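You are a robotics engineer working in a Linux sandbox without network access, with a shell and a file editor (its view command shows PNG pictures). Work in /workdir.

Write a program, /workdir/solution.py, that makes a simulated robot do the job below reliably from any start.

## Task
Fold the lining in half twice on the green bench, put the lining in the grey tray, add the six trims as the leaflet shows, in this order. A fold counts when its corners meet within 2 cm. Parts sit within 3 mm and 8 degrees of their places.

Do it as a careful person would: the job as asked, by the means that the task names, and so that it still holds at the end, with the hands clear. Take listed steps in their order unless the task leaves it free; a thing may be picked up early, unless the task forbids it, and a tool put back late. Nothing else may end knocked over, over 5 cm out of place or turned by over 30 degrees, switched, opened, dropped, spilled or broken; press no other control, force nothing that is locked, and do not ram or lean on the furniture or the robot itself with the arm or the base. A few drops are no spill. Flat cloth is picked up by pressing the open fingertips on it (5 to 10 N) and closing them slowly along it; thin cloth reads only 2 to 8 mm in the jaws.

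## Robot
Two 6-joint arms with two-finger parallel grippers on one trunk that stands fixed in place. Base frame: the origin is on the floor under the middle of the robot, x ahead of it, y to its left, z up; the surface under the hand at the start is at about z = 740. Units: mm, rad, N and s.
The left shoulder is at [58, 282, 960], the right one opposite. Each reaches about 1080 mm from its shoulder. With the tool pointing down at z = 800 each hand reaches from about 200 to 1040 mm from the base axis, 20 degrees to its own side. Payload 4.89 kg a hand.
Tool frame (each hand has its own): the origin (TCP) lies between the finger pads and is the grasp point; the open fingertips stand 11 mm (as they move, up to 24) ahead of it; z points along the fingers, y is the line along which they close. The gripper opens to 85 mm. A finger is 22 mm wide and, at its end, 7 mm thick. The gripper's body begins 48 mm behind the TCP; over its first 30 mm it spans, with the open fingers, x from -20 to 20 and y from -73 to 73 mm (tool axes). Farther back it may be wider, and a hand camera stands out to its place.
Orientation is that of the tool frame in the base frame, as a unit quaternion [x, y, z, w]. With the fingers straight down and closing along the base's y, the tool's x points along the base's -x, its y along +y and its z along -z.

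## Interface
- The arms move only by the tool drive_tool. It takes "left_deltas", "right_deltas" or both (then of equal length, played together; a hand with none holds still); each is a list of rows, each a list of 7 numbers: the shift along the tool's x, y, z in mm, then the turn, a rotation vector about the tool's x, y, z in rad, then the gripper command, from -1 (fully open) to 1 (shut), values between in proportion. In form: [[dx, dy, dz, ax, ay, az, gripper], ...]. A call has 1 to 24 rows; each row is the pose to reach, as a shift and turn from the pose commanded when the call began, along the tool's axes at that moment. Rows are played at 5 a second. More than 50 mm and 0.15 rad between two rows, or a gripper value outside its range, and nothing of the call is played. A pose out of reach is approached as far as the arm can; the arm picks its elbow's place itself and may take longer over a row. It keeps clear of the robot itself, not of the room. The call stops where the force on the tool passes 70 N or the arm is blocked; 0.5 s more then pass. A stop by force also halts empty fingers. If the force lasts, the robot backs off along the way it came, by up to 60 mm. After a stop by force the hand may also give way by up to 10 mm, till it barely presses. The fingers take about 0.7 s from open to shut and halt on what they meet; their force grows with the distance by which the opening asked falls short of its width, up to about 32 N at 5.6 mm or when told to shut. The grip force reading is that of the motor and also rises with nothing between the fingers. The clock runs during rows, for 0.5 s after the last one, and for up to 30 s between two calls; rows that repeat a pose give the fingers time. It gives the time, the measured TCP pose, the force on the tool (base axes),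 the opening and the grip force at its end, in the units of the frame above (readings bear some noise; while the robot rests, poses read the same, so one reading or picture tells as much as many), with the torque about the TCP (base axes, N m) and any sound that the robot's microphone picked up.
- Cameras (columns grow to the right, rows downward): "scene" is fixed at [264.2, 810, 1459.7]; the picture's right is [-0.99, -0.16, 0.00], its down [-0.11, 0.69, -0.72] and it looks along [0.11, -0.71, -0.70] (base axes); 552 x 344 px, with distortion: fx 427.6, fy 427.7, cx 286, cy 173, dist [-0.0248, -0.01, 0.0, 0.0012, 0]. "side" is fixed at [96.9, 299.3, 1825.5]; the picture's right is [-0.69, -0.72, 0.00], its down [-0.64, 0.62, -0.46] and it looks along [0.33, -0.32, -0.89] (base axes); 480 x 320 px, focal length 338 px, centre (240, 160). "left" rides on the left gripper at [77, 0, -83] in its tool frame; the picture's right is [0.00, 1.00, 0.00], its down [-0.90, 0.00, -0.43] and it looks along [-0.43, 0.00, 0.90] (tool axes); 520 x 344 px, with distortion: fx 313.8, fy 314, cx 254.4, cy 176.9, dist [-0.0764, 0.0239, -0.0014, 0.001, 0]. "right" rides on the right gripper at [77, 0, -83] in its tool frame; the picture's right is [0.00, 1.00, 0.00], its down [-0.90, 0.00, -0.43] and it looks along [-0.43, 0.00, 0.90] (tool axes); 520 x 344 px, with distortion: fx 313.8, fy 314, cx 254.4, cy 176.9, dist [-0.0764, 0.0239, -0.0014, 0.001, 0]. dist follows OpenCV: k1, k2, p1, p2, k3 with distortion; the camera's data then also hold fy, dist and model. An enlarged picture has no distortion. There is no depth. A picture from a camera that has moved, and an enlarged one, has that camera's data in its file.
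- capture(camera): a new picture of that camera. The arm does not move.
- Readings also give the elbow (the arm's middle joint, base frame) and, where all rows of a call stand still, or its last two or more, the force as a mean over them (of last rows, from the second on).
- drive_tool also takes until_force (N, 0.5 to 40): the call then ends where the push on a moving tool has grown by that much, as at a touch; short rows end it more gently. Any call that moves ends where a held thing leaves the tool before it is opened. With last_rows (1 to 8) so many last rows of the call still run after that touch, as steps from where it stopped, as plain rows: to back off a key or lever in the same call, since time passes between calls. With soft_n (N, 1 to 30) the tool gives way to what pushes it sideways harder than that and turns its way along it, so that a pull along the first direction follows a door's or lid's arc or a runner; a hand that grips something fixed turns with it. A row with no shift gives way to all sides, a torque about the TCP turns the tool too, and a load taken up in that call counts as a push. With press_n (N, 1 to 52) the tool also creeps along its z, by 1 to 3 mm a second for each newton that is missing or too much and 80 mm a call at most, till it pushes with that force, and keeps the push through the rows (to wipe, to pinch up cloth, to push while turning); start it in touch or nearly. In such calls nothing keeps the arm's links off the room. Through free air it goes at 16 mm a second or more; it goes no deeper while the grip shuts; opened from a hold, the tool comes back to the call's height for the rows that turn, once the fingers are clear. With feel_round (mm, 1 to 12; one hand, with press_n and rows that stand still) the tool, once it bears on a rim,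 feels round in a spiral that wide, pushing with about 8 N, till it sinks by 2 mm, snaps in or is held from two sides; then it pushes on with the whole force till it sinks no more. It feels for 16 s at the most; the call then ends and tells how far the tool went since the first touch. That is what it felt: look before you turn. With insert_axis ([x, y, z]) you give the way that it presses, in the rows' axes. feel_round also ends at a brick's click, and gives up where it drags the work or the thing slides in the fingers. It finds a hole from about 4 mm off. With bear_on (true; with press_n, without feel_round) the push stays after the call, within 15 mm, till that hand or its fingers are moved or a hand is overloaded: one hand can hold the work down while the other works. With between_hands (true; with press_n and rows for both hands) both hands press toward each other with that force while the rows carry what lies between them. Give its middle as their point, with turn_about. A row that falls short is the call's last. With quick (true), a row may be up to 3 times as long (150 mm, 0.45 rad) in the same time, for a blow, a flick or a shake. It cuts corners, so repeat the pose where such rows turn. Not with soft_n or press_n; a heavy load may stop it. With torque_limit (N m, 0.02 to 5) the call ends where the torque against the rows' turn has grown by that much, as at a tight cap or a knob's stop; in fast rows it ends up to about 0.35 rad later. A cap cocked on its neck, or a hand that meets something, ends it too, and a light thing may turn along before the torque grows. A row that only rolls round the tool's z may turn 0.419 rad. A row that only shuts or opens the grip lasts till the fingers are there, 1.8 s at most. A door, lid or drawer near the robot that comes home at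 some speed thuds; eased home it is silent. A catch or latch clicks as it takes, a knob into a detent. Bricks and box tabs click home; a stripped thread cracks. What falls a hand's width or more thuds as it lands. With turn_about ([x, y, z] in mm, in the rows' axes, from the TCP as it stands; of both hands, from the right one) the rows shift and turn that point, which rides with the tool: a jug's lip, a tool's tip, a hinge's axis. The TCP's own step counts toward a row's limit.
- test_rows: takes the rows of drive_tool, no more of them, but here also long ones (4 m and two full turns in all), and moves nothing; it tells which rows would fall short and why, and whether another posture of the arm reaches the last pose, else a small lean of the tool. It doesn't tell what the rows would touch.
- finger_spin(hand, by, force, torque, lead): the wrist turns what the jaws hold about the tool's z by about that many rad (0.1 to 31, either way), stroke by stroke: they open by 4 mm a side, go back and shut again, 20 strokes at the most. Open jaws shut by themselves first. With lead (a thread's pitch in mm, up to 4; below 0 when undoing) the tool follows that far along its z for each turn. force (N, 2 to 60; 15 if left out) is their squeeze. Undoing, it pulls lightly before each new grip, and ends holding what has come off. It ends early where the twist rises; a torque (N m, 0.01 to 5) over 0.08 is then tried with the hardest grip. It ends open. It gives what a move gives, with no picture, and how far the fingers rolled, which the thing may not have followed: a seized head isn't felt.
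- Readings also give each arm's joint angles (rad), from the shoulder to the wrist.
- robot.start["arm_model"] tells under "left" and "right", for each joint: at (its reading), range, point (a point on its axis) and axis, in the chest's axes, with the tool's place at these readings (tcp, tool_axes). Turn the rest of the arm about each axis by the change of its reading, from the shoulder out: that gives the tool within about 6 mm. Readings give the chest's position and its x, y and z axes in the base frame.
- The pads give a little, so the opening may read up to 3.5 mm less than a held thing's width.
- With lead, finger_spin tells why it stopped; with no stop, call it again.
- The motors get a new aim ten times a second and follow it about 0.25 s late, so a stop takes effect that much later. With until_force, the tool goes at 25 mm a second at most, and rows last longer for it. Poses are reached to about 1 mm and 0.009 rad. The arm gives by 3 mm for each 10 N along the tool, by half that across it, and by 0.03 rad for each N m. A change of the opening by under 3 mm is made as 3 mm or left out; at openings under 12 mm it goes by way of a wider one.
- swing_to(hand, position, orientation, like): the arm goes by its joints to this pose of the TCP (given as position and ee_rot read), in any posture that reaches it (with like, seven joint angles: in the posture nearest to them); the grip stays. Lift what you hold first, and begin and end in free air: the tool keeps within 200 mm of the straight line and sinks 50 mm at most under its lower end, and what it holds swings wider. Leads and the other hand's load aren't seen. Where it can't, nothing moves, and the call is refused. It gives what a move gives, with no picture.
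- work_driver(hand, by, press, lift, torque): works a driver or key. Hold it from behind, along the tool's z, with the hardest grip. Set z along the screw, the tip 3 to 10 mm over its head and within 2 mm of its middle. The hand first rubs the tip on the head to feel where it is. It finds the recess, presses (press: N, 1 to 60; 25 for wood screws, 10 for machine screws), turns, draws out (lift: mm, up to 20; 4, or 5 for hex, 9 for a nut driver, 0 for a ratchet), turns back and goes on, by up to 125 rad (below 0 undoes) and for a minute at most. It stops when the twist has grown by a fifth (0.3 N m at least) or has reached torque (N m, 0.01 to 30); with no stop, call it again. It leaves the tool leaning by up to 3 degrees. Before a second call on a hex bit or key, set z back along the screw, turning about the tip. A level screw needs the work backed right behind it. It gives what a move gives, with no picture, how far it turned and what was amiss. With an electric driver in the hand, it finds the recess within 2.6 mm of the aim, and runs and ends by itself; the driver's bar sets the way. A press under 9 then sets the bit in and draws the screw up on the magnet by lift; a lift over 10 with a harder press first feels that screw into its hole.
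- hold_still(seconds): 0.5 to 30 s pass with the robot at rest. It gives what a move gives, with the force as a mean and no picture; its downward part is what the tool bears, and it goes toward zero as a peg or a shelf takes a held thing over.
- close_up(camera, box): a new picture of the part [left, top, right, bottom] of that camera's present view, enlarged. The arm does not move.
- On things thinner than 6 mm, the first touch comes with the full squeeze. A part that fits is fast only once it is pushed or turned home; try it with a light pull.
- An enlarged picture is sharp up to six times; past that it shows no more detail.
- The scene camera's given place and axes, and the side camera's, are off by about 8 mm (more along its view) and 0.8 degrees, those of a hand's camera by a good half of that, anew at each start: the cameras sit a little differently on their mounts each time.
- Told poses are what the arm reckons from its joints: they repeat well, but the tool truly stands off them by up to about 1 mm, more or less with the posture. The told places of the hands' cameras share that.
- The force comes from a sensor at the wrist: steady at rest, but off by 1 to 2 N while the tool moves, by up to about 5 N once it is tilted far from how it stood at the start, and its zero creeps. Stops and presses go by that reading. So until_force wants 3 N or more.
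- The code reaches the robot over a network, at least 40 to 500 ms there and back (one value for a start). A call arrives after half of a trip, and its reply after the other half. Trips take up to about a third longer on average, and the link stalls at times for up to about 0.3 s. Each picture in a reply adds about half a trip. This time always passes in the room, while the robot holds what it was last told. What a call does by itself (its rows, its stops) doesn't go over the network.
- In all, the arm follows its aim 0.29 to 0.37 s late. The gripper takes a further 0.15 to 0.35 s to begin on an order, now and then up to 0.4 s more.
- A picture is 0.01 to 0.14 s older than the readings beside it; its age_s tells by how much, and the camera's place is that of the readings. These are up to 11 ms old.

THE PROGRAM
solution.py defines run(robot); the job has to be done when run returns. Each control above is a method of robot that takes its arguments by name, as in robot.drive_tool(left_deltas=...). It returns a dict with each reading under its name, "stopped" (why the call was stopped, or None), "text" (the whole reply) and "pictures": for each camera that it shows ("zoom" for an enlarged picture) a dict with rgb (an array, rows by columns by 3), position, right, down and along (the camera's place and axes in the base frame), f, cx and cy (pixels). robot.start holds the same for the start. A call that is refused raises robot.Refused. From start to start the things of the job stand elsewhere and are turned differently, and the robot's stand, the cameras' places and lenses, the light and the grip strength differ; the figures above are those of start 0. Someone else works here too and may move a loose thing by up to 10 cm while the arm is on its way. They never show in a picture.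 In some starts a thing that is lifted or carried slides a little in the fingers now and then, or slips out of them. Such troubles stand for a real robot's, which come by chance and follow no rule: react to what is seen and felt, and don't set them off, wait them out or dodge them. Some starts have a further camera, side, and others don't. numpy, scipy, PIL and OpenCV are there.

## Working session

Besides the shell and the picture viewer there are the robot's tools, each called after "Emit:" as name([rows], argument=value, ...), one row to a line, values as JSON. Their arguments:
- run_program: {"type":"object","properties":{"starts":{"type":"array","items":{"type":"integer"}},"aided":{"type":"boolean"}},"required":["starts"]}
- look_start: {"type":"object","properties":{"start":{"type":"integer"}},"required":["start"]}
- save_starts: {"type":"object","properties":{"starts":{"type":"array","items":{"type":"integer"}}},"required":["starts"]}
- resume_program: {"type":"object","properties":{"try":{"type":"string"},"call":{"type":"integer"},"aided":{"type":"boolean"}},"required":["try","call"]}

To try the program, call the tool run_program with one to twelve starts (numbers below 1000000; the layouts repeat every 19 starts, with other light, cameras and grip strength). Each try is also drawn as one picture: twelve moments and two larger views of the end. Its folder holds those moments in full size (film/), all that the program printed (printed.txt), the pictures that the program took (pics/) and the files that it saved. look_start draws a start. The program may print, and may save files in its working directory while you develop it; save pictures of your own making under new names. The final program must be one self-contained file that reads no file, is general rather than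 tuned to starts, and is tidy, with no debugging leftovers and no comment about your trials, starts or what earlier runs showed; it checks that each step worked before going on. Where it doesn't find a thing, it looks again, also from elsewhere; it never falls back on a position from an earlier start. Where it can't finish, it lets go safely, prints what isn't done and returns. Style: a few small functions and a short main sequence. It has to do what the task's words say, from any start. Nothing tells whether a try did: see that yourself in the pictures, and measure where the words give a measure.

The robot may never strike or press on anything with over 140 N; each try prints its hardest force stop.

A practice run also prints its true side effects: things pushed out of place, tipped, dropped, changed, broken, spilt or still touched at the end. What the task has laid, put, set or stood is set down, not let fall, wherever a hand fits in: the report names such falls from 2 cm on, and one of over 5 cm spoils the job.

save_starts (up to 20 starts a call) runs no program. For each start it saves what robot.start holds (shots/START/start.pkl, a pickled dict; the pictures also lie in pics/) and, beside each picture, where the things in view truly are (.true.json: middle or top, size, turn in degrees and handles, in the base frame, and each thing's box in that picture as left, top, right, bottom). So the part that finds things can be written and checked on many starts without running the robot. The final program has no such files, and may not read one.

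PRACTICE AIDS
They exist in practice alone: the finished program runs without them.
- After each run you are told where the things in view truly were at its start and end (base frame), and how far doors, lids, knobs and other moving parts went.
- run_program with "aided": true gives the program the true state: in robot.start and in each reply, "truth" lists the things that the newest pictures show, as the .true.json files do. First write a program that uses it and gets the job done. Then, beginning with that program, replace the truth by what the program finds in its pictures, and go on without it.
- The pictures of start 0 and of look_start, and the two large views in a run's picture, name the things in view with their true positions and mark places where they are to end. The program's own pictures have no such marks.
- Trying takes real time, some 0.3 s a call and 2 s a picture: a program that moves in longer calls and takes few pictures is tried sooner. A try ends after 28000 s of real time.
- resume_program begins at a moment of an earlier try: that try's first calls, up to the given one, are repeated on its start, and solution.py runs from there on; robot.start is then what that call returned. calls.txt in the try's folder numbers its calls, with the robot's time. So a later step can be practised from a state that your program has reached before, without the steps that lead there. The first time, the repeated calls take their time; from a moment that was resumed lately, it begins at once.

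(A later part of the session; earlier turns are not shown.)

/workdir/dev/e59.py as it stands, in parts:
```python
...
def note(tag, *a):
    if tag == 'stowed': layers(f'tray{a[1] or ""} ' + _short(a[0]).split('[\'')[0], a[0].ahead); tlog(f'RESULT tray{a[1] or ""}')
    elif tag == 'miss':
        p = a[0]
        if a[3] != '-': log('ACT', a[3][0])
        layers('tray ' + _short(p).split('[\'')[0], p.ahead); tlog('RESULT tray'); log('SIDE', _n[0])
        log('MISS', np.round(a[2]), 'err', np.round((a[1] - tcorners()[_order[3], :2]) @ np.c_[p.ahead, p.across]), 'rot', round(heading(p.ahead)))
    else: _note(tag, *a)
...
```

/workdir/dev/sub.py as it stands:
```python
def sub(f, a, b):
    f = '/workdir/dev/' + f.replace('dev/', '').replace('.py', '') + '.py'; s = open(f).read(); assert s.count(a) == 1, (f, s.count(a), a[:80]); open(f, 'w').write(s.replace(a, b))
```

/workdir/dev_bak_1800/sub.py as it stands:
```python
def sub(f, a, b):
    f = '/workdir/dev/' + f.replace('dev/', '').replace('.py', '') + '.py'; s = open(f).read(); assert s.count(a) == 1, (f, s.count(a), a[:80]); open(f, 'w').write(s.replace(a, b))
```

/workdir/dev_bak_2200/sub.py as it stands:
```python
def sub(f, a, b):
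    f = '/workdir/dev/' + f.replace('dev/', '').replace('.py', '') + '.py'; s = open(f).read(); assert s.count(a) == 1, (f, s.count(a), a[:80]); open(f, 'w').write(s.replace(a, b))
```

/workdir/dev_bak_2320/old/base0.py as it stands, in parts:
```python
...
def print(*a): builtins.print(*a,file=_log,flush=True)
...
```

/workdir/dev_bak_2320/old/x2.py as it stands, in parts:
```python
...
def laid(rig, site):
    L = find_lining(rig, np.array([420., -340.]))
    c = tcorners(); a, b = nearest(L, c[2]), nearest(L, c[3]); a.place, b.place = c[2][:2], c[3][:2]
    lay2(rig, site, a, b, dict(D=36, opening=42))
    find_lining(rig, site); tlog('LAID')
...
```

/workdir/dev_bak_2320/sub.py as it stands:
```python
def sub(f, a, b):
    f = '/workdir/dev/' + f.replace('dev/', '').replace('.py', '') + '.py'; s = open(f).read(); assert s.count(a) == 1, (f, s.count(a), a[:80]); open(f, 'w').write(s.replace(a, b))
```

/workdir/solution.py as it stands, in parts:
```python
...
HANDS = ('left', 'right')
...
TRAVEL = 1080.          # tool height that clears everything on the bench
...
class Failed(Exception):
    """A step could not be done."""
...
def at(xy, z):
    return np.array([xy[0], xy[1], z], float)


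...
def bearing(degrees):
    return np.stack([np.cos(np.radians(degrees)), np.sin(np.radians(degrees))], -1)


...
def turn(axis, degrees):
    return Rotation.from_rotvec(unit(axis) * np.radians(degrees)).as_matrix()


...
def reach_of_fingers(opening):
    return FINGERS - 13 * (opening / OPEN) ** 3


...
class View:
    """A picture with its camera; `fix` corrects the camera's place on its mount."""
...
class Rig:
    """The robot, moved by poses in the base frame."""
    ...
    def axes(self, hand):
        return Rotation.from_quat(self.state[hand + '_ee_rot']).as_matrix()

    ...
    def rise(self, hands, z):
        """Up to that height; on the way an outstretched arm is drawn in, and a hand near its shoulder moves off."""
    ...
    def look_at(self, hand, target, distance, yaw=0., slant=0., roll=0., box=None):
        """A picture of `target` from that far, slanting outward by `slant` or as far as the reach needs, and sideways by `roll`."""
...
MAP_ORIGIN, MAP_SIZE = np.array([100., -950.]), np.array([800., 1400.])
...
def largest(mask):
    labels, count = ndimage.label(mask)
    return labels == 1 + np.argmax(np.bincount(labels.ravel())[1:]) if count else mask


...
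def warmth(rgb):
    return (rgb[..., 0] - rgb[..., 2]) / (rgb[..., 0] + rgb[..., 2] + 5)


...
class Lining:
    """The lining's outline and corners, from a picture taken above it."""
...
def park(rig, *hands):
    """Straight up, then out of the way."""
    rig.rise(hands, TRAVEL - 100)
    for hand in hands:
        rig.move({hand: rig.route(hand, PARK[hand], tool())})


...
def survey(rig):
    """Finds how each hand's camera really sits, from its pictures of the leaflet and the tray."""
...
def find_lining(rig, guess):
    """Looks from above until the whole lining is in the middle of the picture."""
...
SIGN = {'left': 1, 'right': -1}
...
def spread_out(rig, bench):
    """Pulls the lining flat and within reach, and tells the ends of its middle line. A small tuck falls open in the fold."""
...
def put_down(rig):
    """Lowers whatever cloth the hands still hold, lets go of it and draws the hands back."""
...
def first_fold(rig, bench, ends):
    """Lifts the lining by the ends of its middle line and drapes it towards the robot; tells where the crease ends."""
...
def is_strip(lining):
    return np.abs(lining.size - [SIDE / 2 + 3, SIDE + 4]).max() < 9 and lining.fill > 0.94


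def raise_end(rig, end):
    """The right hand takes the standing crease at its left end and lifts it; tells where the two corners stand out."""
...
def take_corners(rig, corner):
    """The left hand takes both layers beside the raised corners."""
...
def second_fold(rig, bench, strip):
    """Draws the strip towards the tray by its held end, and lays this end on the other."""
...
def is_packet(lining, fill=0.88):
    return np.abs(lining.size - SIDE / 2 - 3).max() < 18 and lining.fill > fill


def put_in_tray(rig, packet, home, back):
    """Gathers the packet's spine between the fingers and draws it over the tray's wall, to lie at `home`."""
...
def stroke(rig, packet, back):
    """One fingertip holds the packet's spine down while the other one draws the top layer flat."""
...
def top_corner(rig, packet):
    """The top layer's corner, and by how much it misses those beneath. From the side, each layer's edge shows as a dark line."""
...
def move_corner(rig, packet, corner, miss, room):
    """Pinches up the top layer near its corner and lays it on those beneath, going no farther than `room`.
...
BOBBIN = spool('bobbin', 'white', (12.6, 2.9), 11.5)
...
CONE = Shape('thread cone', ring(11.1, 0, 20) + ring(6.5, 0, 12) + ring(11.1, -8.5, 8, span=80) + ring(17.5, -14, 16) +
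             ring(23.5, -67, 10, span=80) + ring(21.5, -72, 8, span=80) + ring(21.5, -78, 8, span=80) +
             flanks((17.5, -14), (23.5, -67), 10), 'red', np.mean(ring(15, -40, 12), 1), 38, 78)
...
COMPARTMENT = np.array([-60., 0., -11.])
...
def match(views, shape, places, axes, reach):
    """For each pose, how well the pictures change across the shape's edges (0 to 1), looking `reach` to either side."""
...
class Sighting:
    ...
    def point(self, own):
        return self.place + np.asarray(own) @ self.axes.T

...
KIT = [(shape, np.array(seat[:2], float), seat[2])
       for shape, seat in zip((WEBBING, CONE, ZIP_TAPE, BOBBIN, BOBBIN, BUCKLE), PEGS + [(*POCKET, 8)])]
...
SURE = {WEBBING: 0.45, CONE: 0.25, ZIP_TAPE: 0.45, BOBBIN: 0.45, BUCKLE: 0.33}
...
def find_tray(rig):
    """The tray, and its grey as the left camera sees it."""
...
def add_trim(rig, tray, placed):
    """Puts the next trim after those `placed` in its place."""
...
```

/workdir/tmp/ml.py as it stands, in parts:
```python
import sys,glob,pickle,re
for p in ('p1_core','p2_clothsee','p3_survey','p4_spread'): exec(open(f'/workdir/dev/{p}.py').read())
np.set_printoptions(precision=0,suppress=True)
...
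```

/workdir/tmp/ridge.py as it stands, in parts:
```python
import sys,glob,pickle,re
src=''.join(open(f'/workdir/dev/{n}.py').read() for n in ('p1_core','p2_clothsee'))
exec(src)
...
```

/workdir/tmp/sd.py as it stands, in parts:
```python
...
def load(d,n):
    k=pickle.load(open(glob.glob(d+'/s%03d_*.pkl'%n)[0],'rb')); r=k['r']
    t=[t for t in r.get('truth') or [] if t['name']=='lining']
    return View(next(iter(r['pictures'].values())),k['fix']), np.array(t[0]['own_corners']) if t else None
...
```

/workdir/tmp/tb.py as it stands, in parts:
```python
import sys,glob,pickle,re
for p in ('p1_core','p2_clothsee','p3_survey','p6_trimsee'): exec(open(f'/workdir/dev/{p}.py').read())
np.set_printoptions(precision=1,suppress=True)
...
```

```bash
cd /workdir; cat dev/p7_trims.py; dev/tidy; awk 'length>132 {print FILENAME": "FNR": "length}' solution.py | wc -l; python3 -c "import black" ; python3 -c "import autopep8"; python3 -c "import yapf"
```

```text
# ---------------------------------------------------------------- adding the trims

# In the leaflet's order: the trim, its seat on the tray, the height of the peg or pocket there.
KIT = [(shape, np.array(seat[:2], float), seat[2])
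       for shape, seat in zip((WEBBING, CONE, ZIP_TAPE, BOBBIN, BOBBIN, BUCKLE), PEGS + [(*POCKET, 8)])]
GRIP_DEPTH = {WEBBING: 20, CONE: 38, ZIP_TAPE: 19, BOBBIN: 10, BUCKLE: 8.5}
SURE = {WEBBING: 0.45, CONE: 0.25, ZIP_TAPE: 0.45, BOBBIN: 0.45, BUCKLE: 0.33}
LEAFLET = np.array([(172 + 0.57 * z, y, z - 17) for z in range(0, 200, 15) for y in range(-390, 40, 15)])
STOWED = np.array([COMPARTMENT + (x, y, 35) for x, y in grid((-75, 76), (-75, 76), 25)])


def clearance(place, axes, opening, cloud):
    """How near the left gripper and its camera come to any of those points."""
    seen = (cloud - place) @ axes
    back = reach_of_fingers(opening) - seen[:, 2]
    thick = np.interp(back, [35, 45, 95, 105], [11, 20, 20, 45])
    wide = np.interp(back, [0, 30, 45, 75], [opening / 2 + 8, opening / 2 + 14, opening / 2 + 32, opening / 6 + 60])
    gaps = np.max([np.abs(seen[:, 0]) - thick, np.abs(seen[:, 1]) - wide, -back], 0)
    return min(gaps.min(), np.linalg.norm(seen - CAMERA_AT, axis=1).min() - 35)


def strain(place, axes, opening, cloud):
    """The cost of a pose for the left arm: out of its easy reach, near to things, or turned far."""
    centre, forearm, _ = wrist('left', place, axes)
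    out, rolled = centre[:2] - SHOULDER['left'], abs(twist('left', place, axes))
    misses = [285 - np.linalg.norm(out), np.linalg.norm(out) - 850, 240 - abs(leftward(unit(out)) @ centre[:2]),
              850 - forearm[2], 3 * (rolled - 140), BENCH + 45 - (place + axes @ CAMERA_AT)[2]]
    return 10 * np.maximum(misses, 0).sum() + 6 * max(10 - clearance(place, axes, opening, cloud), 0) + rolled / 15


def easiest(rig, options):
    """Of options that begin with (cost, place, axes), the cheapest one that the left arm can reach from above."""
    for option in sorted(options, key=lambda option: option[0])[:40]:
        place, axes = option[1:3]
        if rig.reaches('left', rig.route('left', place - 50 * axes[:, 2] + 60 * Z, axes) + [(place - 3 * Z, axes)]):
            return option
    raise Failed('a place is out of reach')


def two_looks(rig, target):
    """A whole and an enlarged picture of the target from either side."""
    return zip(*[(rig.look_at('left', target, 270, roll=roll), rig.look('left', [135, 95, 375, 255])) for roll in (25, -25)])


def find_tray(rig):
    """The tray, and its grey as the left camera sees it."""
    for target in ([500, 120], [460, 0], [460, 240]):
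        rig.rise(['left'], TRAVEL - 150)
        tray = tray_in([rig.look_at('left', at(target, BENCH), 500)])
        if tray.score > 0.25:
            views, _ = two_looks(rig, tray.point([80, 0, 20]))
            tray.refine(views, (2, 2, 1, 0, 0, 0.5))
            plate = views[0].pixels(tray.point([[(57, y, 0) for y in range(0, 120, 5)]]))
            tray.grey = np.median(sample(views[0].rgb, plate)[0], 0)
            if tray.score > 0.3:
                return tray
    raise Failed('the tray was not found')


def fixtures(tray, placed):
    """Points on the tray, the leaflet behind it, the lining and the trims that are in their places."""
    trims = [at(seat, shape.height) + shape.edges.mean(1) for shape, seat, _ in placed]
    return tray.point(np.vstack([TRAY.edges.mean(1), LEAFLET, STOWED, *trims]))


def sighted(views, shape, place, axes):
    return max((Sighting(views, shape, place, axes, doubt) for doubt in ((3, 3, 4, 7, 7, 4), (2, 2, 3, 4, 4, 3))),
               key=lambda trim: trim.score)


def blot_out(view, tray, placed):
    """Paints over the trims that are in their places, so that none is taken for a loose one."""
    for shape, seat, _ in placed:
        hull = [at(seat + (shape.width / 2 + 6) * bearing(angle), z) for angle in range(0, 360, 30) for z in (0, shape.height + 2)]
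        cv2.fillConvexPoly(view.rgb, cv2.convexHull(np.int32(view.pixels(tray.point(hull)))), (200, 170, 40))
    return view


def find_trim(rig, shape, tray, placed):
    """A loose trim of that shape, points on all that stands near it, and spots on the bare bench."""
    for aside, toppled in ((240, shape is CONE), (0, shape is CONE), (240, True), (0, True), (520, True), (-300, True)):
        rig.rise(['left'], TRAVEL - 150)
        views = [blot_out(rig.look_at('left', tray.point([x, aside, 0]), 450), tray, placed) for x in (110, -70)]
        own = grid((-300, 300), (aside - 140, aside + 220), 4)
        spots = tray.point(np.c_[own, 0 * own[:, 0]])[(own[:, 0] < 170) | (own[:, 1] > 60), :2]
        spots = spots[spots[:, 0] > 220]
        for guess in trims_in(views, shape, tray.grey, spots, toppled)[:3]:
            if guess.score < 0.7 * SURE[shape]:
                break
            trim = sighted(list(two_looks(rig, guess.middle))[1], shape, guess.place, guess.axes)
            note('guess', guess, trim)
            if trim.score > SURE[shape] * (0.8 if trim.tilt > 45 and shape is BOBBIN else 1) and all(np.linalg.norm(trim.middle - tray.point([*seat, 5])) > 12 for _, seat, _ in placed):
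                near = spots[np.linalg.norm(spots - trim.middle[:2], axis=1) < 130]
                others = [other.cloud() for kind in SURE for other in trims_in(views, kind, tray.grey, near, kind is CONE)[:2]
                          if other.score > SURE[kind] + 0.05 and np.linalg.norm(other.middle - trim.middle) > 22]
                return trim, np.vstack([fixtures(tray, placed)] + others), bare_spots(views, trim.middle[:2])
    raise Failed(f'the {shape.name} was not found')


def bare_spots(views, near):
    """Spots with room on the bare bench within the left hand's easy reach, the nearest first."""
    origin, size = np.array([200., -500.]), np.array([600., 1300.])
    bare = np.any([ndimage.binary_opening(is_bench(view.plan(origin, size, BENCH, 4.))) for view in views], 0)
    spots = np.argwhere(ndimage.distance_transform_edt(ndimage.binary_closing(bare)) > 17)[::7] * 4 + origin
    spots = spots[np.abs(np.linalg.norm(spots - SHOULDER['left'], axis=1) - 560) < 200]
    return spots[np.argsort(np.linalg.norm(spots - near, axis=1))]


def outside(cloud, middle, shape):
    """The points that do not belong to a peg or pocket which holds such a trim there."""
    return cloud[np.linalg.norm(cloud[:, :2] - middle[:2], axis=1) > (10 if shape.round else 42)]


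def grasps(trim):
    """The (cost, place, axes, width) of the ways to take a trim; with no cost it can go straight to its seat."""
    shape = trim.shape
    if trim.tilt > 45:
        tip, past = heading(trim.up), min(0.4 * shape.height, 16)
        for lean in (55, 45, 20, 0, -20):
            tips = trim.middle + Z * max(3, 2 + bearing(abs(lean)) @ [past, 11] - shape.width / 2)
            for axes in (tool(tip, -lean), tool(tip + 180, lean)):
                yield 100 - lean, tips + axes[:, 2] * (past - reach_of_fingers(shape.width)), axes, shape.width + 4 * (shape is CONE)
        return
    for yaw in range(0, 360, 10 if shape.round else 90):
        crosswise = not shape.round and yaw % 180 == 0
        width = 64 if crosswise else shape.width
        for lean in range(-50, 51, 10):
            axes = trim.axes @ tool(yaw, lean)
            tips = trim.point([0, 0, 11 * np.sin(np.radians(abs(lean))) - GRIP_DEPTH[shape]])
            yield 40 * crosswise + 30 * bool(lean) + abs(lean), tips - axes[:, 2] * reach_of_fingers(width), axes, width


def pick_up(rig, trim, cloud, tried):
    """Takes the trim in the left hand; tells its pose in the tool's frame, and whether it can go straight to its seat."""
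    def cost(extra, place, axes, width):
        again = sum(abs(axes[:, 1] @ closing) > 0.85 for closing in tried)
        return extra + 50 * again + 20 * abs(axes[2, 1]) + strain(place, axes, min(width + 14, OPEN), cloud)

    shape, cloud = trim.shape, outside(cloud, trim.middle, trim.shape)
    _, place, axes, width, extra = easiest(rig, [(cost(*grasp), *grasp[1:], grasp[0]) for grasp in grasps(trim)])
    note('grasp', extra, _, heading(axes[:, 1]) - 90, clearance(place, axes, width + 14, cloud))
    over = place - axes[:, 2] * (GRIP_DEPTH[shape] + 25)
    rig.opening['left'] = min(width + 14, OPEN)
    rig.move({'left': rig.route('left', over + 70 * Z, axes) + [(over, axes)]})
    again = Sighting([rig.look('left')], shape, trim.place, trim.axes, (1.5, 1.5, 1, 2, 2, 2))
    note('again', again, again.place - trim.place)
    if again.score < 0.6 * SURE[shape] or np.linalg.norm(again.place - trim.place) > 6:
        raise Failed(f'the {shape.name} has been moved')
    tried.append(axes[:, 1])
    rig.go('left', place, axes, until_force=5)
    short = rig.place('left')[2] - place[2]
    if short > GRIP_DEPTH[shape] * 0.6:
        raise Failed(f'the fingers could not get round the {shape.name}')
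    if rig.touched():
        rig.shift(['left'], -1.5 * axes[:, 2])
    rig.grip(['left'], width + 6, width, width - 6, 0, 0)
    note('gripped', short, rig.gap('left'))
    if abs(rig.gap('left') + 1 - width) > 6:
        raise Failed(f'the {shape.name} is not in the fingers')
    tried.clear()
    return (axes.T @ (trim.place - rig.place('left')) * [1, 0, 1], axes.T @ trim.axes), extra == 0 and short < 3


def in_hand(rig, view, shape, hold):
    """How the trim sits in the tool's frame: as it was taken, unless the picture shows that it has slid."""
    if rig.gap('left') < shape.width - 8:
        raise Failed(f'the {shape.name} has slipped out of the fingers')
    place, axes = rig.place('left'), rig.axes('left')
    top, turned = place + axes @ hold[0], axes @ hold[1]
    trim = max((Sighting([view], shape, top, turned, doubt) for doubt in ((1, 1, 1, 2, 2, 1), (3, 3, 3, 7, 7, 3))),
               key=lambda seen: seen.score)
    moved = np.array([trim.place - top, trim.point([0, 0, -shape.height]) - top + turned[:, 2] * shape.height])
    slid = np.linalg.norm(np.cross(moved, unit(top - view.place)), axis=1).max()
    note('inhand', trim, axes.T @ (trim.place - place), hold[0], np.degrees(axes.T @ trim.up)[:2], slid)
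    if slid < (1.8 if shape.round else 3.5) and np.linalg.norm(moved[0]) < 7:
        return hold
    pitch = np.degrees(np.cross(turned[:, 2], trim.up) @ axes[:, 1])
    return axes.T @ (trim.place - place) * [1, 0, 1], turn(Y, pitch) @ hold[1]


def carrying(hold, place, axes):
    """The tool's pose that brings the held trim to that pose."""
    turned = axes @ hold[1].T
    return place - turned @ hold[0], turned


def carry(rig, shape, place, axes, cloud):
    """Takes the held trim to that pose of the tool, no higher than what stands on the way makes needful."""
    start = rig.place('left')
    way = start[:2] + np.linspace(0, 1, 40)[:, None] * (place - start)[:2]
    aside = np.linalg.norm(cloud[:, None, :2] - way, axis=2).min(1)
    below = max(shape.height - GRIP_DEPTH[shape], shape.width / 4) + FINGERS
    tops = cloud[:, 2] + np.interp(aside - shape.width / 2, [20, 30, 110, 120], [below + 10, -15, -45, -300])
    level = max(tops.max(), start[2] + 25, place[2])
    rig.go('left', at(start, level), step=25)
    rig.move({'left': rig.route('left', at(place, level), axes) + [(place, axes)]}, step=25)


def let_go(rig, width):
    rig.grip(['left'], *[min(width + more, OPEN) for more in (0, 4, 4, 4)])
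    rig.shift(['left'], -35 * rig.axes('left')[:, 2], step=12)
    rig.shift(['left'], 50 * Z)


def give_up_hold(rig):
    """After a mishap: lowers whatever the left hand still holds until it stands, and draws the hand back."""
    with suppress(Failed):
        if rig.opening['left'] == 0 and rig.gap('left') > 6:
            rig.go('left', at(rig.place('left'), BENCH + 20), until_force=4)
    with suppress(Failed):
        if rig.place('left')[2] < BENCH + 130:
            let_go(rig, max(rig.gap('left'), rig.opening['left'] - 4))


def set_aside(rig, shape, hold, cloud, spots):
    """Sets the held trim on the bare bench, upright if the hand can turn it so, to be taken afresh."""
    gap, options = rig.gap('left'), []
    upright = hold[1][2, 2] < -0.6
    for spot in spots[:40]:
        for yaw in range(0, 360, 15) if upright else [90]:
            axes = turn(Z, yaw) @ (np.eye(3) if upright else turn(Y, 90) @ turn(Z, heading(hold[1][2, :2])).T)
            place, axes = carrying(hold, at(spot, BENCH + (shape.height if upright else shape.width / 2 + 4)), axes)
            cost = strain(place, axes, gap + 12, cloud) + np.linalg.norm(spot - spots[0]) / 10
            options.append((cost + 8 * Rotation.from_matrix(axes @ rig.axes('left').T).magnitude(), place, axes))
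    cost, place, axes = easiest(rig, options)
    note('aside', cost, place, axes[:, 2], heading(axes[:, 1]) - 90)
    carry(rig, shape, place + 30 * Z, axes, cloud)
    if rig.go('left', place - 8 * Z, axes, until_force=4):
        rig.shift(['left'], 0.5 * Z)
    let_go(rig, gap + 6)


def put_on_seat(rig, shape, seat, rise, tray, hold, cloud):
    """Lowers the held trim on to its peg or into its pocket; tells whether it went home."""
    def pose(height):
        return carrying(hold, tray.point([*seat, shape.height + height]), tray.axes @ turn(Z, yaw))

    def home():
        return rig.place('left')[2] < pose(5.5)[0][2]

    around, options = outside(cloud, tray.point([*seat, 0]), shape), []
    for yaw in range(0, 360, 10 if shape.round else 180):
        options.append((strain(*pose(0), shape.width + 7, around), *pose(0), yaw))
    yaw = easiest(rig, options)[3]
    note('seat', heading(pose(0)[1][:, 1]) - 90, clearance(*pose(0), shape.width + 11, around))
    carry(rig, shape, *pose(rise + 18), cloud)
    for _ in range(3):
        rig.wait()
        view = rig.look('left')
        hold = in_hand(rig, view, shape, hold)
        before = tray.point([*seat, 0])
        tray.refine([view], (0.8, 0.8, 0, 0, 0, 0.2))
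        note('tray', tray, tray.point([*seat, 0]) - before)
        rig.go('left', *pose(rise + 4), step=10)
        rig.go('left', *pose(-1), until_force=6)
        note('down2', rig.place('left') - pose(0)[0], rig.force('left'), rig.touched())
        for feeling in ({}, {'feel_round': 4}):
            if not home():
                rig.drive({'left': [[0] * 7] * 14}, press_n=9, **feeling)
                note('felt', feeling, rig.place('left') - pose(0)[0], rig.force('left'))
        if home() and rig.gap('left') > shape.width - 8:
            let_go(rig, shape.width + 2)
            return True
        rig.go('left', at(rig.place('left'), pose(rise + 18)[0][2]), step=10)
    return False


def seated(rig, shape, seat, tray):
    """Whether such a trim sits properly on that seat; the pictures also tell where the tray is now."""
    rig.rise(['left'], TRAVEL - 200)
    whole, enlarged = two_looks(rig, tray.point([*seat, shape.height / 2]))
    tray.refine(whole, (2, 2, 0.3, 0, 0, 0.7))
    if tray.score < 0.25:
        vars(tray).update(vars(find_tray(rig)))
        whole, enlarged = two_looks(rig, tray.point([*seat, shape.height / 2]))
    trim = sighted(enlarged, shape, tray.point([*seat, shape.height]), tray.axes)
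    off = trim.place - tray.point([*seat, shape.height])
    note('seated', tray, trim, off, half_turn(heading(trim.axes[:, 0]) - heading(tray.axes[:, 0])))
    sure = SURE[shape] * (0.8 if shape.round else 1.1)      # the empty pocket has a buckle's outline
    return trim.score > sure and np.linalg.norm(off[:2]) < 3 and abs(off[2]) < 2.8 and trim.tilt < 7


def add_trim(rig, tray, placed):
    """Puts the next trim after those `placed` in its place."""
    shape, seat, rise = KIT[len(placed)]
    tried, offered = [], False
    for _ in range(12):
        try:
            if offered and seated(rig, shape, seat, tray):
                return
            offered = False
            trim, cloud, spots = find_trim(rig, shape, tray, placed)
            hold, offered = pick_up(rig, trim, cloud, tried)
            if not (offered and put_on_seat(rig, shape, seat, rise, tray, hold, cloud)):
                offered = False
                set_aside(rig, shape, hold, cloud, spots)
        except Failed as e:
            note('failed', e)
            give_up_hold(rig)
    raise Failed(f'the {shape.name} could not be put in its place')
checked 1498 lines DUPLICATES set()
134:            self.shades[blur] = np.log(cv2.GaussianBlur(self.rgb.astype(np.float32), (0, 0), blur) + 10)
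409:        self.shade = np.log(soft[..., :2].sum(-1) + 1)
1035:    red, green, blue = np.moveaxis(np.log((cv2.GaussianBlur(rgb, (0, 0), 1.) + 4.) / (grey + 4)), -1, 0)
1497 solution.py
c948a808580930a31de01b86f73ee299  solution.py
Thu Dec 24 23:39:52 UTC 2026
17Traceback (most recent call last):
  File "<string>", line 1, in <module>
    import black
ModuleNotFoundError: No module named 'black'
Traceback (most recent call last):
  File "<string>", line 1, in <module>
    import autopep8
ModuleNotFoundError: No module named 'autopep8'
Traceback (most recent call last):
  File "<string>", line 1, in <module>
    import yapf
ModuleNotFoundError: No module named 'yapf'
```

```bash
cd /workdir; cat > dev/p8_main.py <<'EOF'


# ---------------------------------------------------------------- the job

def fold_twice(rig, bench, ends):
    end = first_fold(rig, bench, ends)
    strip = find_lining(rig, end + [60, -140])
    if not is_strip(strip):
        raise Failed('the first fold has come out askew')
    take_corners(rig, raise_end(rig, end))
    packet = find_lining(rig, second_fold(rig, bench, strip))
    if not is_packet(packet):
        raise Failed('the second fold has come out askew')
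    return packet


def fold_lining(rig, bench):
    """Spreads the lining and folds it twice, beginning afresh once after a mishap; tells how it lies then."""
    ends = spread_out(rig, bench)
    with suppress(Failed):
        return fold_twice(rig, bench, ends)
    put_down(rig)
    return fold_twice(rig, bench, spread_out(rig, bench))


def packet_in_tray(rig, tray):
    home = tray.point(COMPARTMENT)
    for distance in (300, 380):
        packet = Lining(rig.look_at('left', home, distance), home[2] + 4)
        if packet.area and is_packet(packet, 0.8) and np.all(np.abs((packet.outline - home[:2]) @ tray.axes[:2, :2]) < [108, 128]):
            return packet
    raise Failed('the lining does not lie folded in the tray')


def stow_lining(rig, packet):
    """Puts the folded lining in the tray's compartment and sees that its corners still meet; tells where the tray is."""
    park(rig, 'right')
    tray = find_tray(rig)
    home, back = tray.point(COMPARTMENT)[:2], tray.axes[:2, 1]
    put_in_tray(rig, packet, home + 20 * back, back)
    packet = laid = packet_in_tray(rig, tray)
    corner, miss = top_corner(rig, packet)
    note('miss', packet, corner, miss, '-')
    for remedy, allowed in [(stroke, 9)] * 2 + [(move_corner, 13)] * 3:
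        taut = (laid.middle - packet.middle) @ back > 12        # the whole packet has followed a stroke
        if np.linalg.norm(miss) < allowed or (remedy is stroke and taut):
            continue
        try:
            if remedy is stroke:
                stroke(rig, packet, back)
            else:
                move_corner(rig, packet, corner, miss, (corner - home) @ back + 118)
        except Failed:
            put_down(rig)
        packet = packet_in_tray(rig, tray)
        corner, miss = top_corner(rig, packet)
        note('miss', packet, corner, miss, remedy.__name__)
    if np.linalg.norm(miss) > 25:
        raise Failed('the corners of the lining have come apart')
    return tray


def run(robot):
    rig = Rig(robot)
    to_do = ['fold the lining', 'put it in the tray'] + [f'add the {shape.name}' for shape, _, _ in KIT]
    try:
        packet = fold_lining(rig, survey(rig))
        to_do.pop(0)
        tray = stow_lining(rig, packet)
        to_do.pop(0)
        for done in range(len(KIT)):
            add_trim(rig, tray, KIT[:done])
            to_do.pop(0)
    except (Failed, robot.Refused) as failure:
        print(f'Stopped, as {failure}. Not done: {", ".join(to_do)}.')
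        put_down(rig)
    with suppress(Failed, robot.Refused):
        rig.rise(HANDS, TRAVEL - 100)
EOF
dev/tidy >/dev/null; awk 'length>130 {print FNR": "$0}' solution.py
```

```text
342:         """A picture of `target` from that far, slanting outward by `slant` or as far as the reach needs, and sideways by `roll`."""
402:         self.mask = ndimage.binary_fill_holes(largest((warmth(soft) > warmth(rim)) & (near < 15) | ndimage.binary_erosion(core, iterations=5)))
425:         ribs = np.clip(self.shade - ndimage.gaussian_filter(self.shade, 4), -0.03, 0.03) * ndimage.binary_erosion(self.mask, iterations=8)
511:         self.scopes = np.array([[self.scope(MAP_ORIGIN + [x, y]) for y in np.arange(0, MAP_SIZE[1], 10)] for x in np.arange(0, MAP_SIZE[0], 10)])
517:         """The room under the right wrist when that hand touches the bench at `xy`; none if the robot, the wall or a thing is in the way."""
620:     """Pulls near the open lining's edge, which it follows like a trailer: their start, end and new middle, from its middle; and its turn."""
631:                 yield [start, start + length * bearing(way), start + (length - 8) * bearing(way) - radius * bearing(way + rest)], rest - skew
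655:     """The directions for the first fold, the better one first: there the twill makes the inner layer fall short, so that it nests."""
665:     sharp = [(*(corner.place - lining.middle) @ square, 10 if corner.doubt > 1.2 else 20) for corner in lining.corners() if corner.doubt < 2.5]
667:         marks = np.array([along for along, aside, skew in sharp if SIGN[hand] * aside > half[1] - skew - 4 and abs(along) > half[0] - skew])
899:         carry(*[tips(goal() + back * short, height, over, trail * share, ahead, 9 * slack) for short, height, over, share, slack in stages])
907:     rig.move({'left': [by_tips(*tips(goal() - back * way, height, 180, trail * share, ahead)['left']) for way, height, share in ((25, 20, 1), (45, 25, 0.5))]}, step=5)
925:     rig.move({'left': [by_tips(at(held + packet.across * far, BENCH + height), axes) for far, height in ((5, 25), (25, 50))]}, step=12)
926:     rig.move({'left': [by_tips(at(end - back * short, BENCH + height), square) for short, height in ((150, 50), (40, 42), (0, 16))]}, step=12)
982:     return [[at(centre + radius * bearing(a + more), z) for more in (-1, 1)] for a in (np.arange(count) * 2 + 1) * span / count - span]
1079:             scores = match(views, shape, place + tries[:, :3], Rotation.from_rotvec(tries[:, 3:], degrees=True).as_matrix() @ axes, reach)
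1218:         hull = [at(seat + (shape.width / 2 + 6) * bearing(angle), z) for angle in range(0, 360, 30) for z in (0, shape.height + 2)]
1235:             if trim.score > SURE[shape] * (0.8 if trim.tilt > 45 and shape is BOBBIN else 1) and all(np.linalg.norm(trim.middle - tray.point([*seat, 5])) > 12 for _, seat, _ in placed):
1265:                 yield 100 - lean, tips + axes[:, 2] * (past - reach_of_fingers(shape.width)), axes, shape.width + 4 * (shape is CONE)
1462:         if packet.area and is_packet(packet, 0.8) and np.all(np.abs((packet.outline - home[:2]) @ tray.axes[:2, :2]) < [108, 128]):
```

```bash
cd /workdir; cp solution.py tmp/before_wrap.py; cat > tmp/ed.py <<'EOF'
from sub import sub
sub('p1_core', '''"""A picture of `target` from that far, slanting outward by `slant` or as far as the reach needs, and sideways by `roll`."""''',
 '''"""A picture of `target` from that far, slanting outward by `slant` (or as the reach needs) and sideways by `roll`."""''')
sub('p2_clothsee', '''        self.mask = ndimage.binary_fill_holes(largest((warmth(soft) > warmth(rim)) & (near < 15) | ndimage.binary_erosion(core, iterations=5)))
''', '''        warm = (warmth(soft) > warmth(rim)) & (near < 15)
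        self.mask = ndimage.binary_fill_holes(largest(warm | ndimage.binary_erosion(core, iterations=5)))
''')
sub('p2_clothsee', '''        ribs = np.clip(self.shade - ndimage.gaussian_filter(self.shade, 4), -0.03, 0.03) * ndimage.binary_erosion(self.mask, iterations=8)
''', '''        inside = ndimage.binary_erosion(self.mask, iterations=8)
        ribs = np.clip(self.shade - ndimage.gaussian_filter(self.shade, 4), -0.03, 0.03) * inside
''')
sub('p3_survey', '''for y in np.arange(0, MAP_SIZE[1], 10)] for x in''', '''for y in np.arange(0, MAP_SIZE[1], 10)]
                                for x in''')
sub('p3_survey', '''"""The room under the right wrist when that hand touches the bench at `xy`; none if the robot, the wall or a thing is in the way."""''',
 '''"""The room under the right wrist when that hand touches the bench at `xy`; none if anything is in the way."""''')
sub('p4_spread', '''"""Pulls near the open lining's edge, which it follows like a trailer: their start, end and new middle, from its middle; and its turn."""''',
 '''"""Pulls that the open lining follows like a trailer: their start, end and new middle (from its middle), and its turn."""''')
sub('p4_spread', '''                yield [start, start + length * bearing(way), start + (length - 8) * bearing(way) - radius * bearing(way + rest)], rest - skew
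''', '''                middle = start + (length - 8) * bearing(way) - radius * bearing(way + rest)
                yield [start, start + length * bearing(way), middle], rest - skew
''')
sub('p4_spread', '''"""The directions for the first fold, the better one first: there the twill makes the inner layer fall short, so that it nests."""''',
 '''"""The directions for the first fold, the better one first: there the twill makes the inner layer fall short and nest."""''')
sub('p4_spread', '''10 if corner.doubt > 1.2 else 20) for corner in''', '''10 if corner.doubt > 1.2 else 20)
             for corner in''')
sub('p4_spread', '''in sharp if SIGN[hand]''', '''in sharp
                          if SIGN[hand]''')
sub('p5_fold', '''9 * slack) for short, height''', '''9 * slack)
                for short, height''')
sub('p5_fold', '''['left']) for way, height, share in''', '''['left'])
                       for way, height, share in''')
sub('p5_fold', '''BENCH + height), axes) for far, height in ((5, 25)''', '''BENCH + height), axes)
                       for far, height in ((5, 25)''')
sub('p5_fold', '''BENCH + height), square) for short, height in''', '''BENCH + height), square)
                       for short, height in''')
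sub('p6_trimsee', '''    return [[at(centre + radius * bearing(a + more), z) for more in (-1, 1)] for a in (np.arange(count) * 2 + 1) * span / count - span]
''', '''    angles = (np.arange(count) * 2 + 1) * span / count - span
    return [[at(centre + radius * bearing(angle + more), z) for more in (-1, 1)] for angle in angles]
''')
sub('p6_trimsee', '''            scores = match(views, shape, place + tries[:, :3], Rotation.from_rotvec(tries[:, 3:], degrees=True).as_matrix() @ axes, reach)
''', '''            turns = Rotation.from_rotvec(tries[:, 3:], degrees=True).as_matrix()
            scores = match(views, shape, place + tries[:, :3], turns @ axes, reach)
''')
sub('p7_trims', '''* bearing(angle), z) for angle in range(0, 360, 30) for z''', '''* bearing(angle), z)
                for angle in range(0, 360, 30) for z''')
sub('p7_trims', '''            if trim.score > SURE[shape] * (0.8 if trim.tilt > 45 and shape is BOBBIN else 1) and all(np.linalg.norm(trim.middle - tray.point([*seat, 5])) > 12 for _, seat, _ in placed):
''', '''            loose = all(np.linalg.norm(trim.middle - tray.point([*seat, 5])) > 12 for _, seat, _ in placed)
            if loose and trim.score > SURE[shape] * (0.8 if trim.tilt > 45 and shape is BOBBIN else 1):
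''')
sub('p7_trims', '''                yield 100 - lean, tips + axes[:, 2] * (past - reach_of_fingers(shape.width)), axes, shape.width + 4 * (shape is CONE)
''', '''                place = tips + axes[:, 2] * (past - reach_of_fingers(shape.width))
                yield 100 - lean, place, axes, shape.width + 4 * (shape is CONE)
''')
sub('p8_main', '''        if packet.area and is_packet(packet, 0.8) and np.all(np.abs((packet.outline - home[:2]) @ tray.axes[:2, :2]) < [108, 128]):
            return packet
''', '''        if packet.area and is_packet(packet, 0.8):
            if np.all(np.abs((packet.outline - home[:2]) @ tray.axes[:2, :2]) < [108, 128]):
                return packet
''')
EOF
PYTHONPATH=dev python3 tmp/ed.py; dev/tidy; awk 'length>130 {print FNR": "$0}' solution.py
cat > tmp/chk.py <<'EOF'
import glob,re,pickle,numpy as np
exec(open('solution.py').read())
class R:
    def look_at(s,*a,**k): return s.v
rows=[]
for d in sorted(glob.glob('runs/10[01]_start*')+glob.glob('runs/099_start*')):
    t=open(d+'/log.txt').read()
    for m in re.finditer(r'LAY tray .*?\((-?\d+),(-?\d+)\) = (\d+).*\n.*\nSIDE (\d+)\n(MISS \[.*?\])',t):
        n=int(m[4]); L=lambda k:(lambda p:View(next(iter(p['r']['pictures'].values())),p['fix']))(pickle.load(open(glob.glob(d+'/s%03d_*.pkl'%k)[0],'rb')))
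        r=R(); r.v=L(n); p=Lining(L(n-1),750)
        c,miss=top_corner(r,p); rows.append((int(m[3]),np.linalg.norm(miss)))
        if np.linalg.norm(miss)>int(m[3])+1 or (int(m[3])>19 and np.linalg.norm(miss)<13): print(d[5:],'true',m[1],m[2],m[3],m[5],'now',miss.round())
print(len(rows))
EOF
python3 tmp/chk.py
```

```text
checked 1525 lines DUPLICATES set()
134:            self.shades[blur] = np.log(cv2.GaussianBlur(self.rgb.astype(np.float32), (0, 0), blur) + 10)
410:        self.shade = np.log(soft[..., :2].sum(-1) + 1)
1046:    red, green, blue = np.moveaxis(np.log((cv2.GaussianBlur(rgb, (0, 0), 1.) + 4.) / (grey + 4)), -1, 0)
1524 solution.py
c9fac754e69a88ef746bea47a6245bcb  solution.py
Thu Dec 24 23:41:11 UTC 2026
100_start1285 true 8 25 26 MISS [2. 9.] now [2. 9.]
101_start1411 true -19 -3 21 MISS [20.  2.] now [0. 2.]
101_start1411 true -20 27 35 MISS [-1. 38.] now [ 0. 38.]
101_start1411 true -16 -1 18 MISS [-3. 40.] now [ 0. 39.]
65
```

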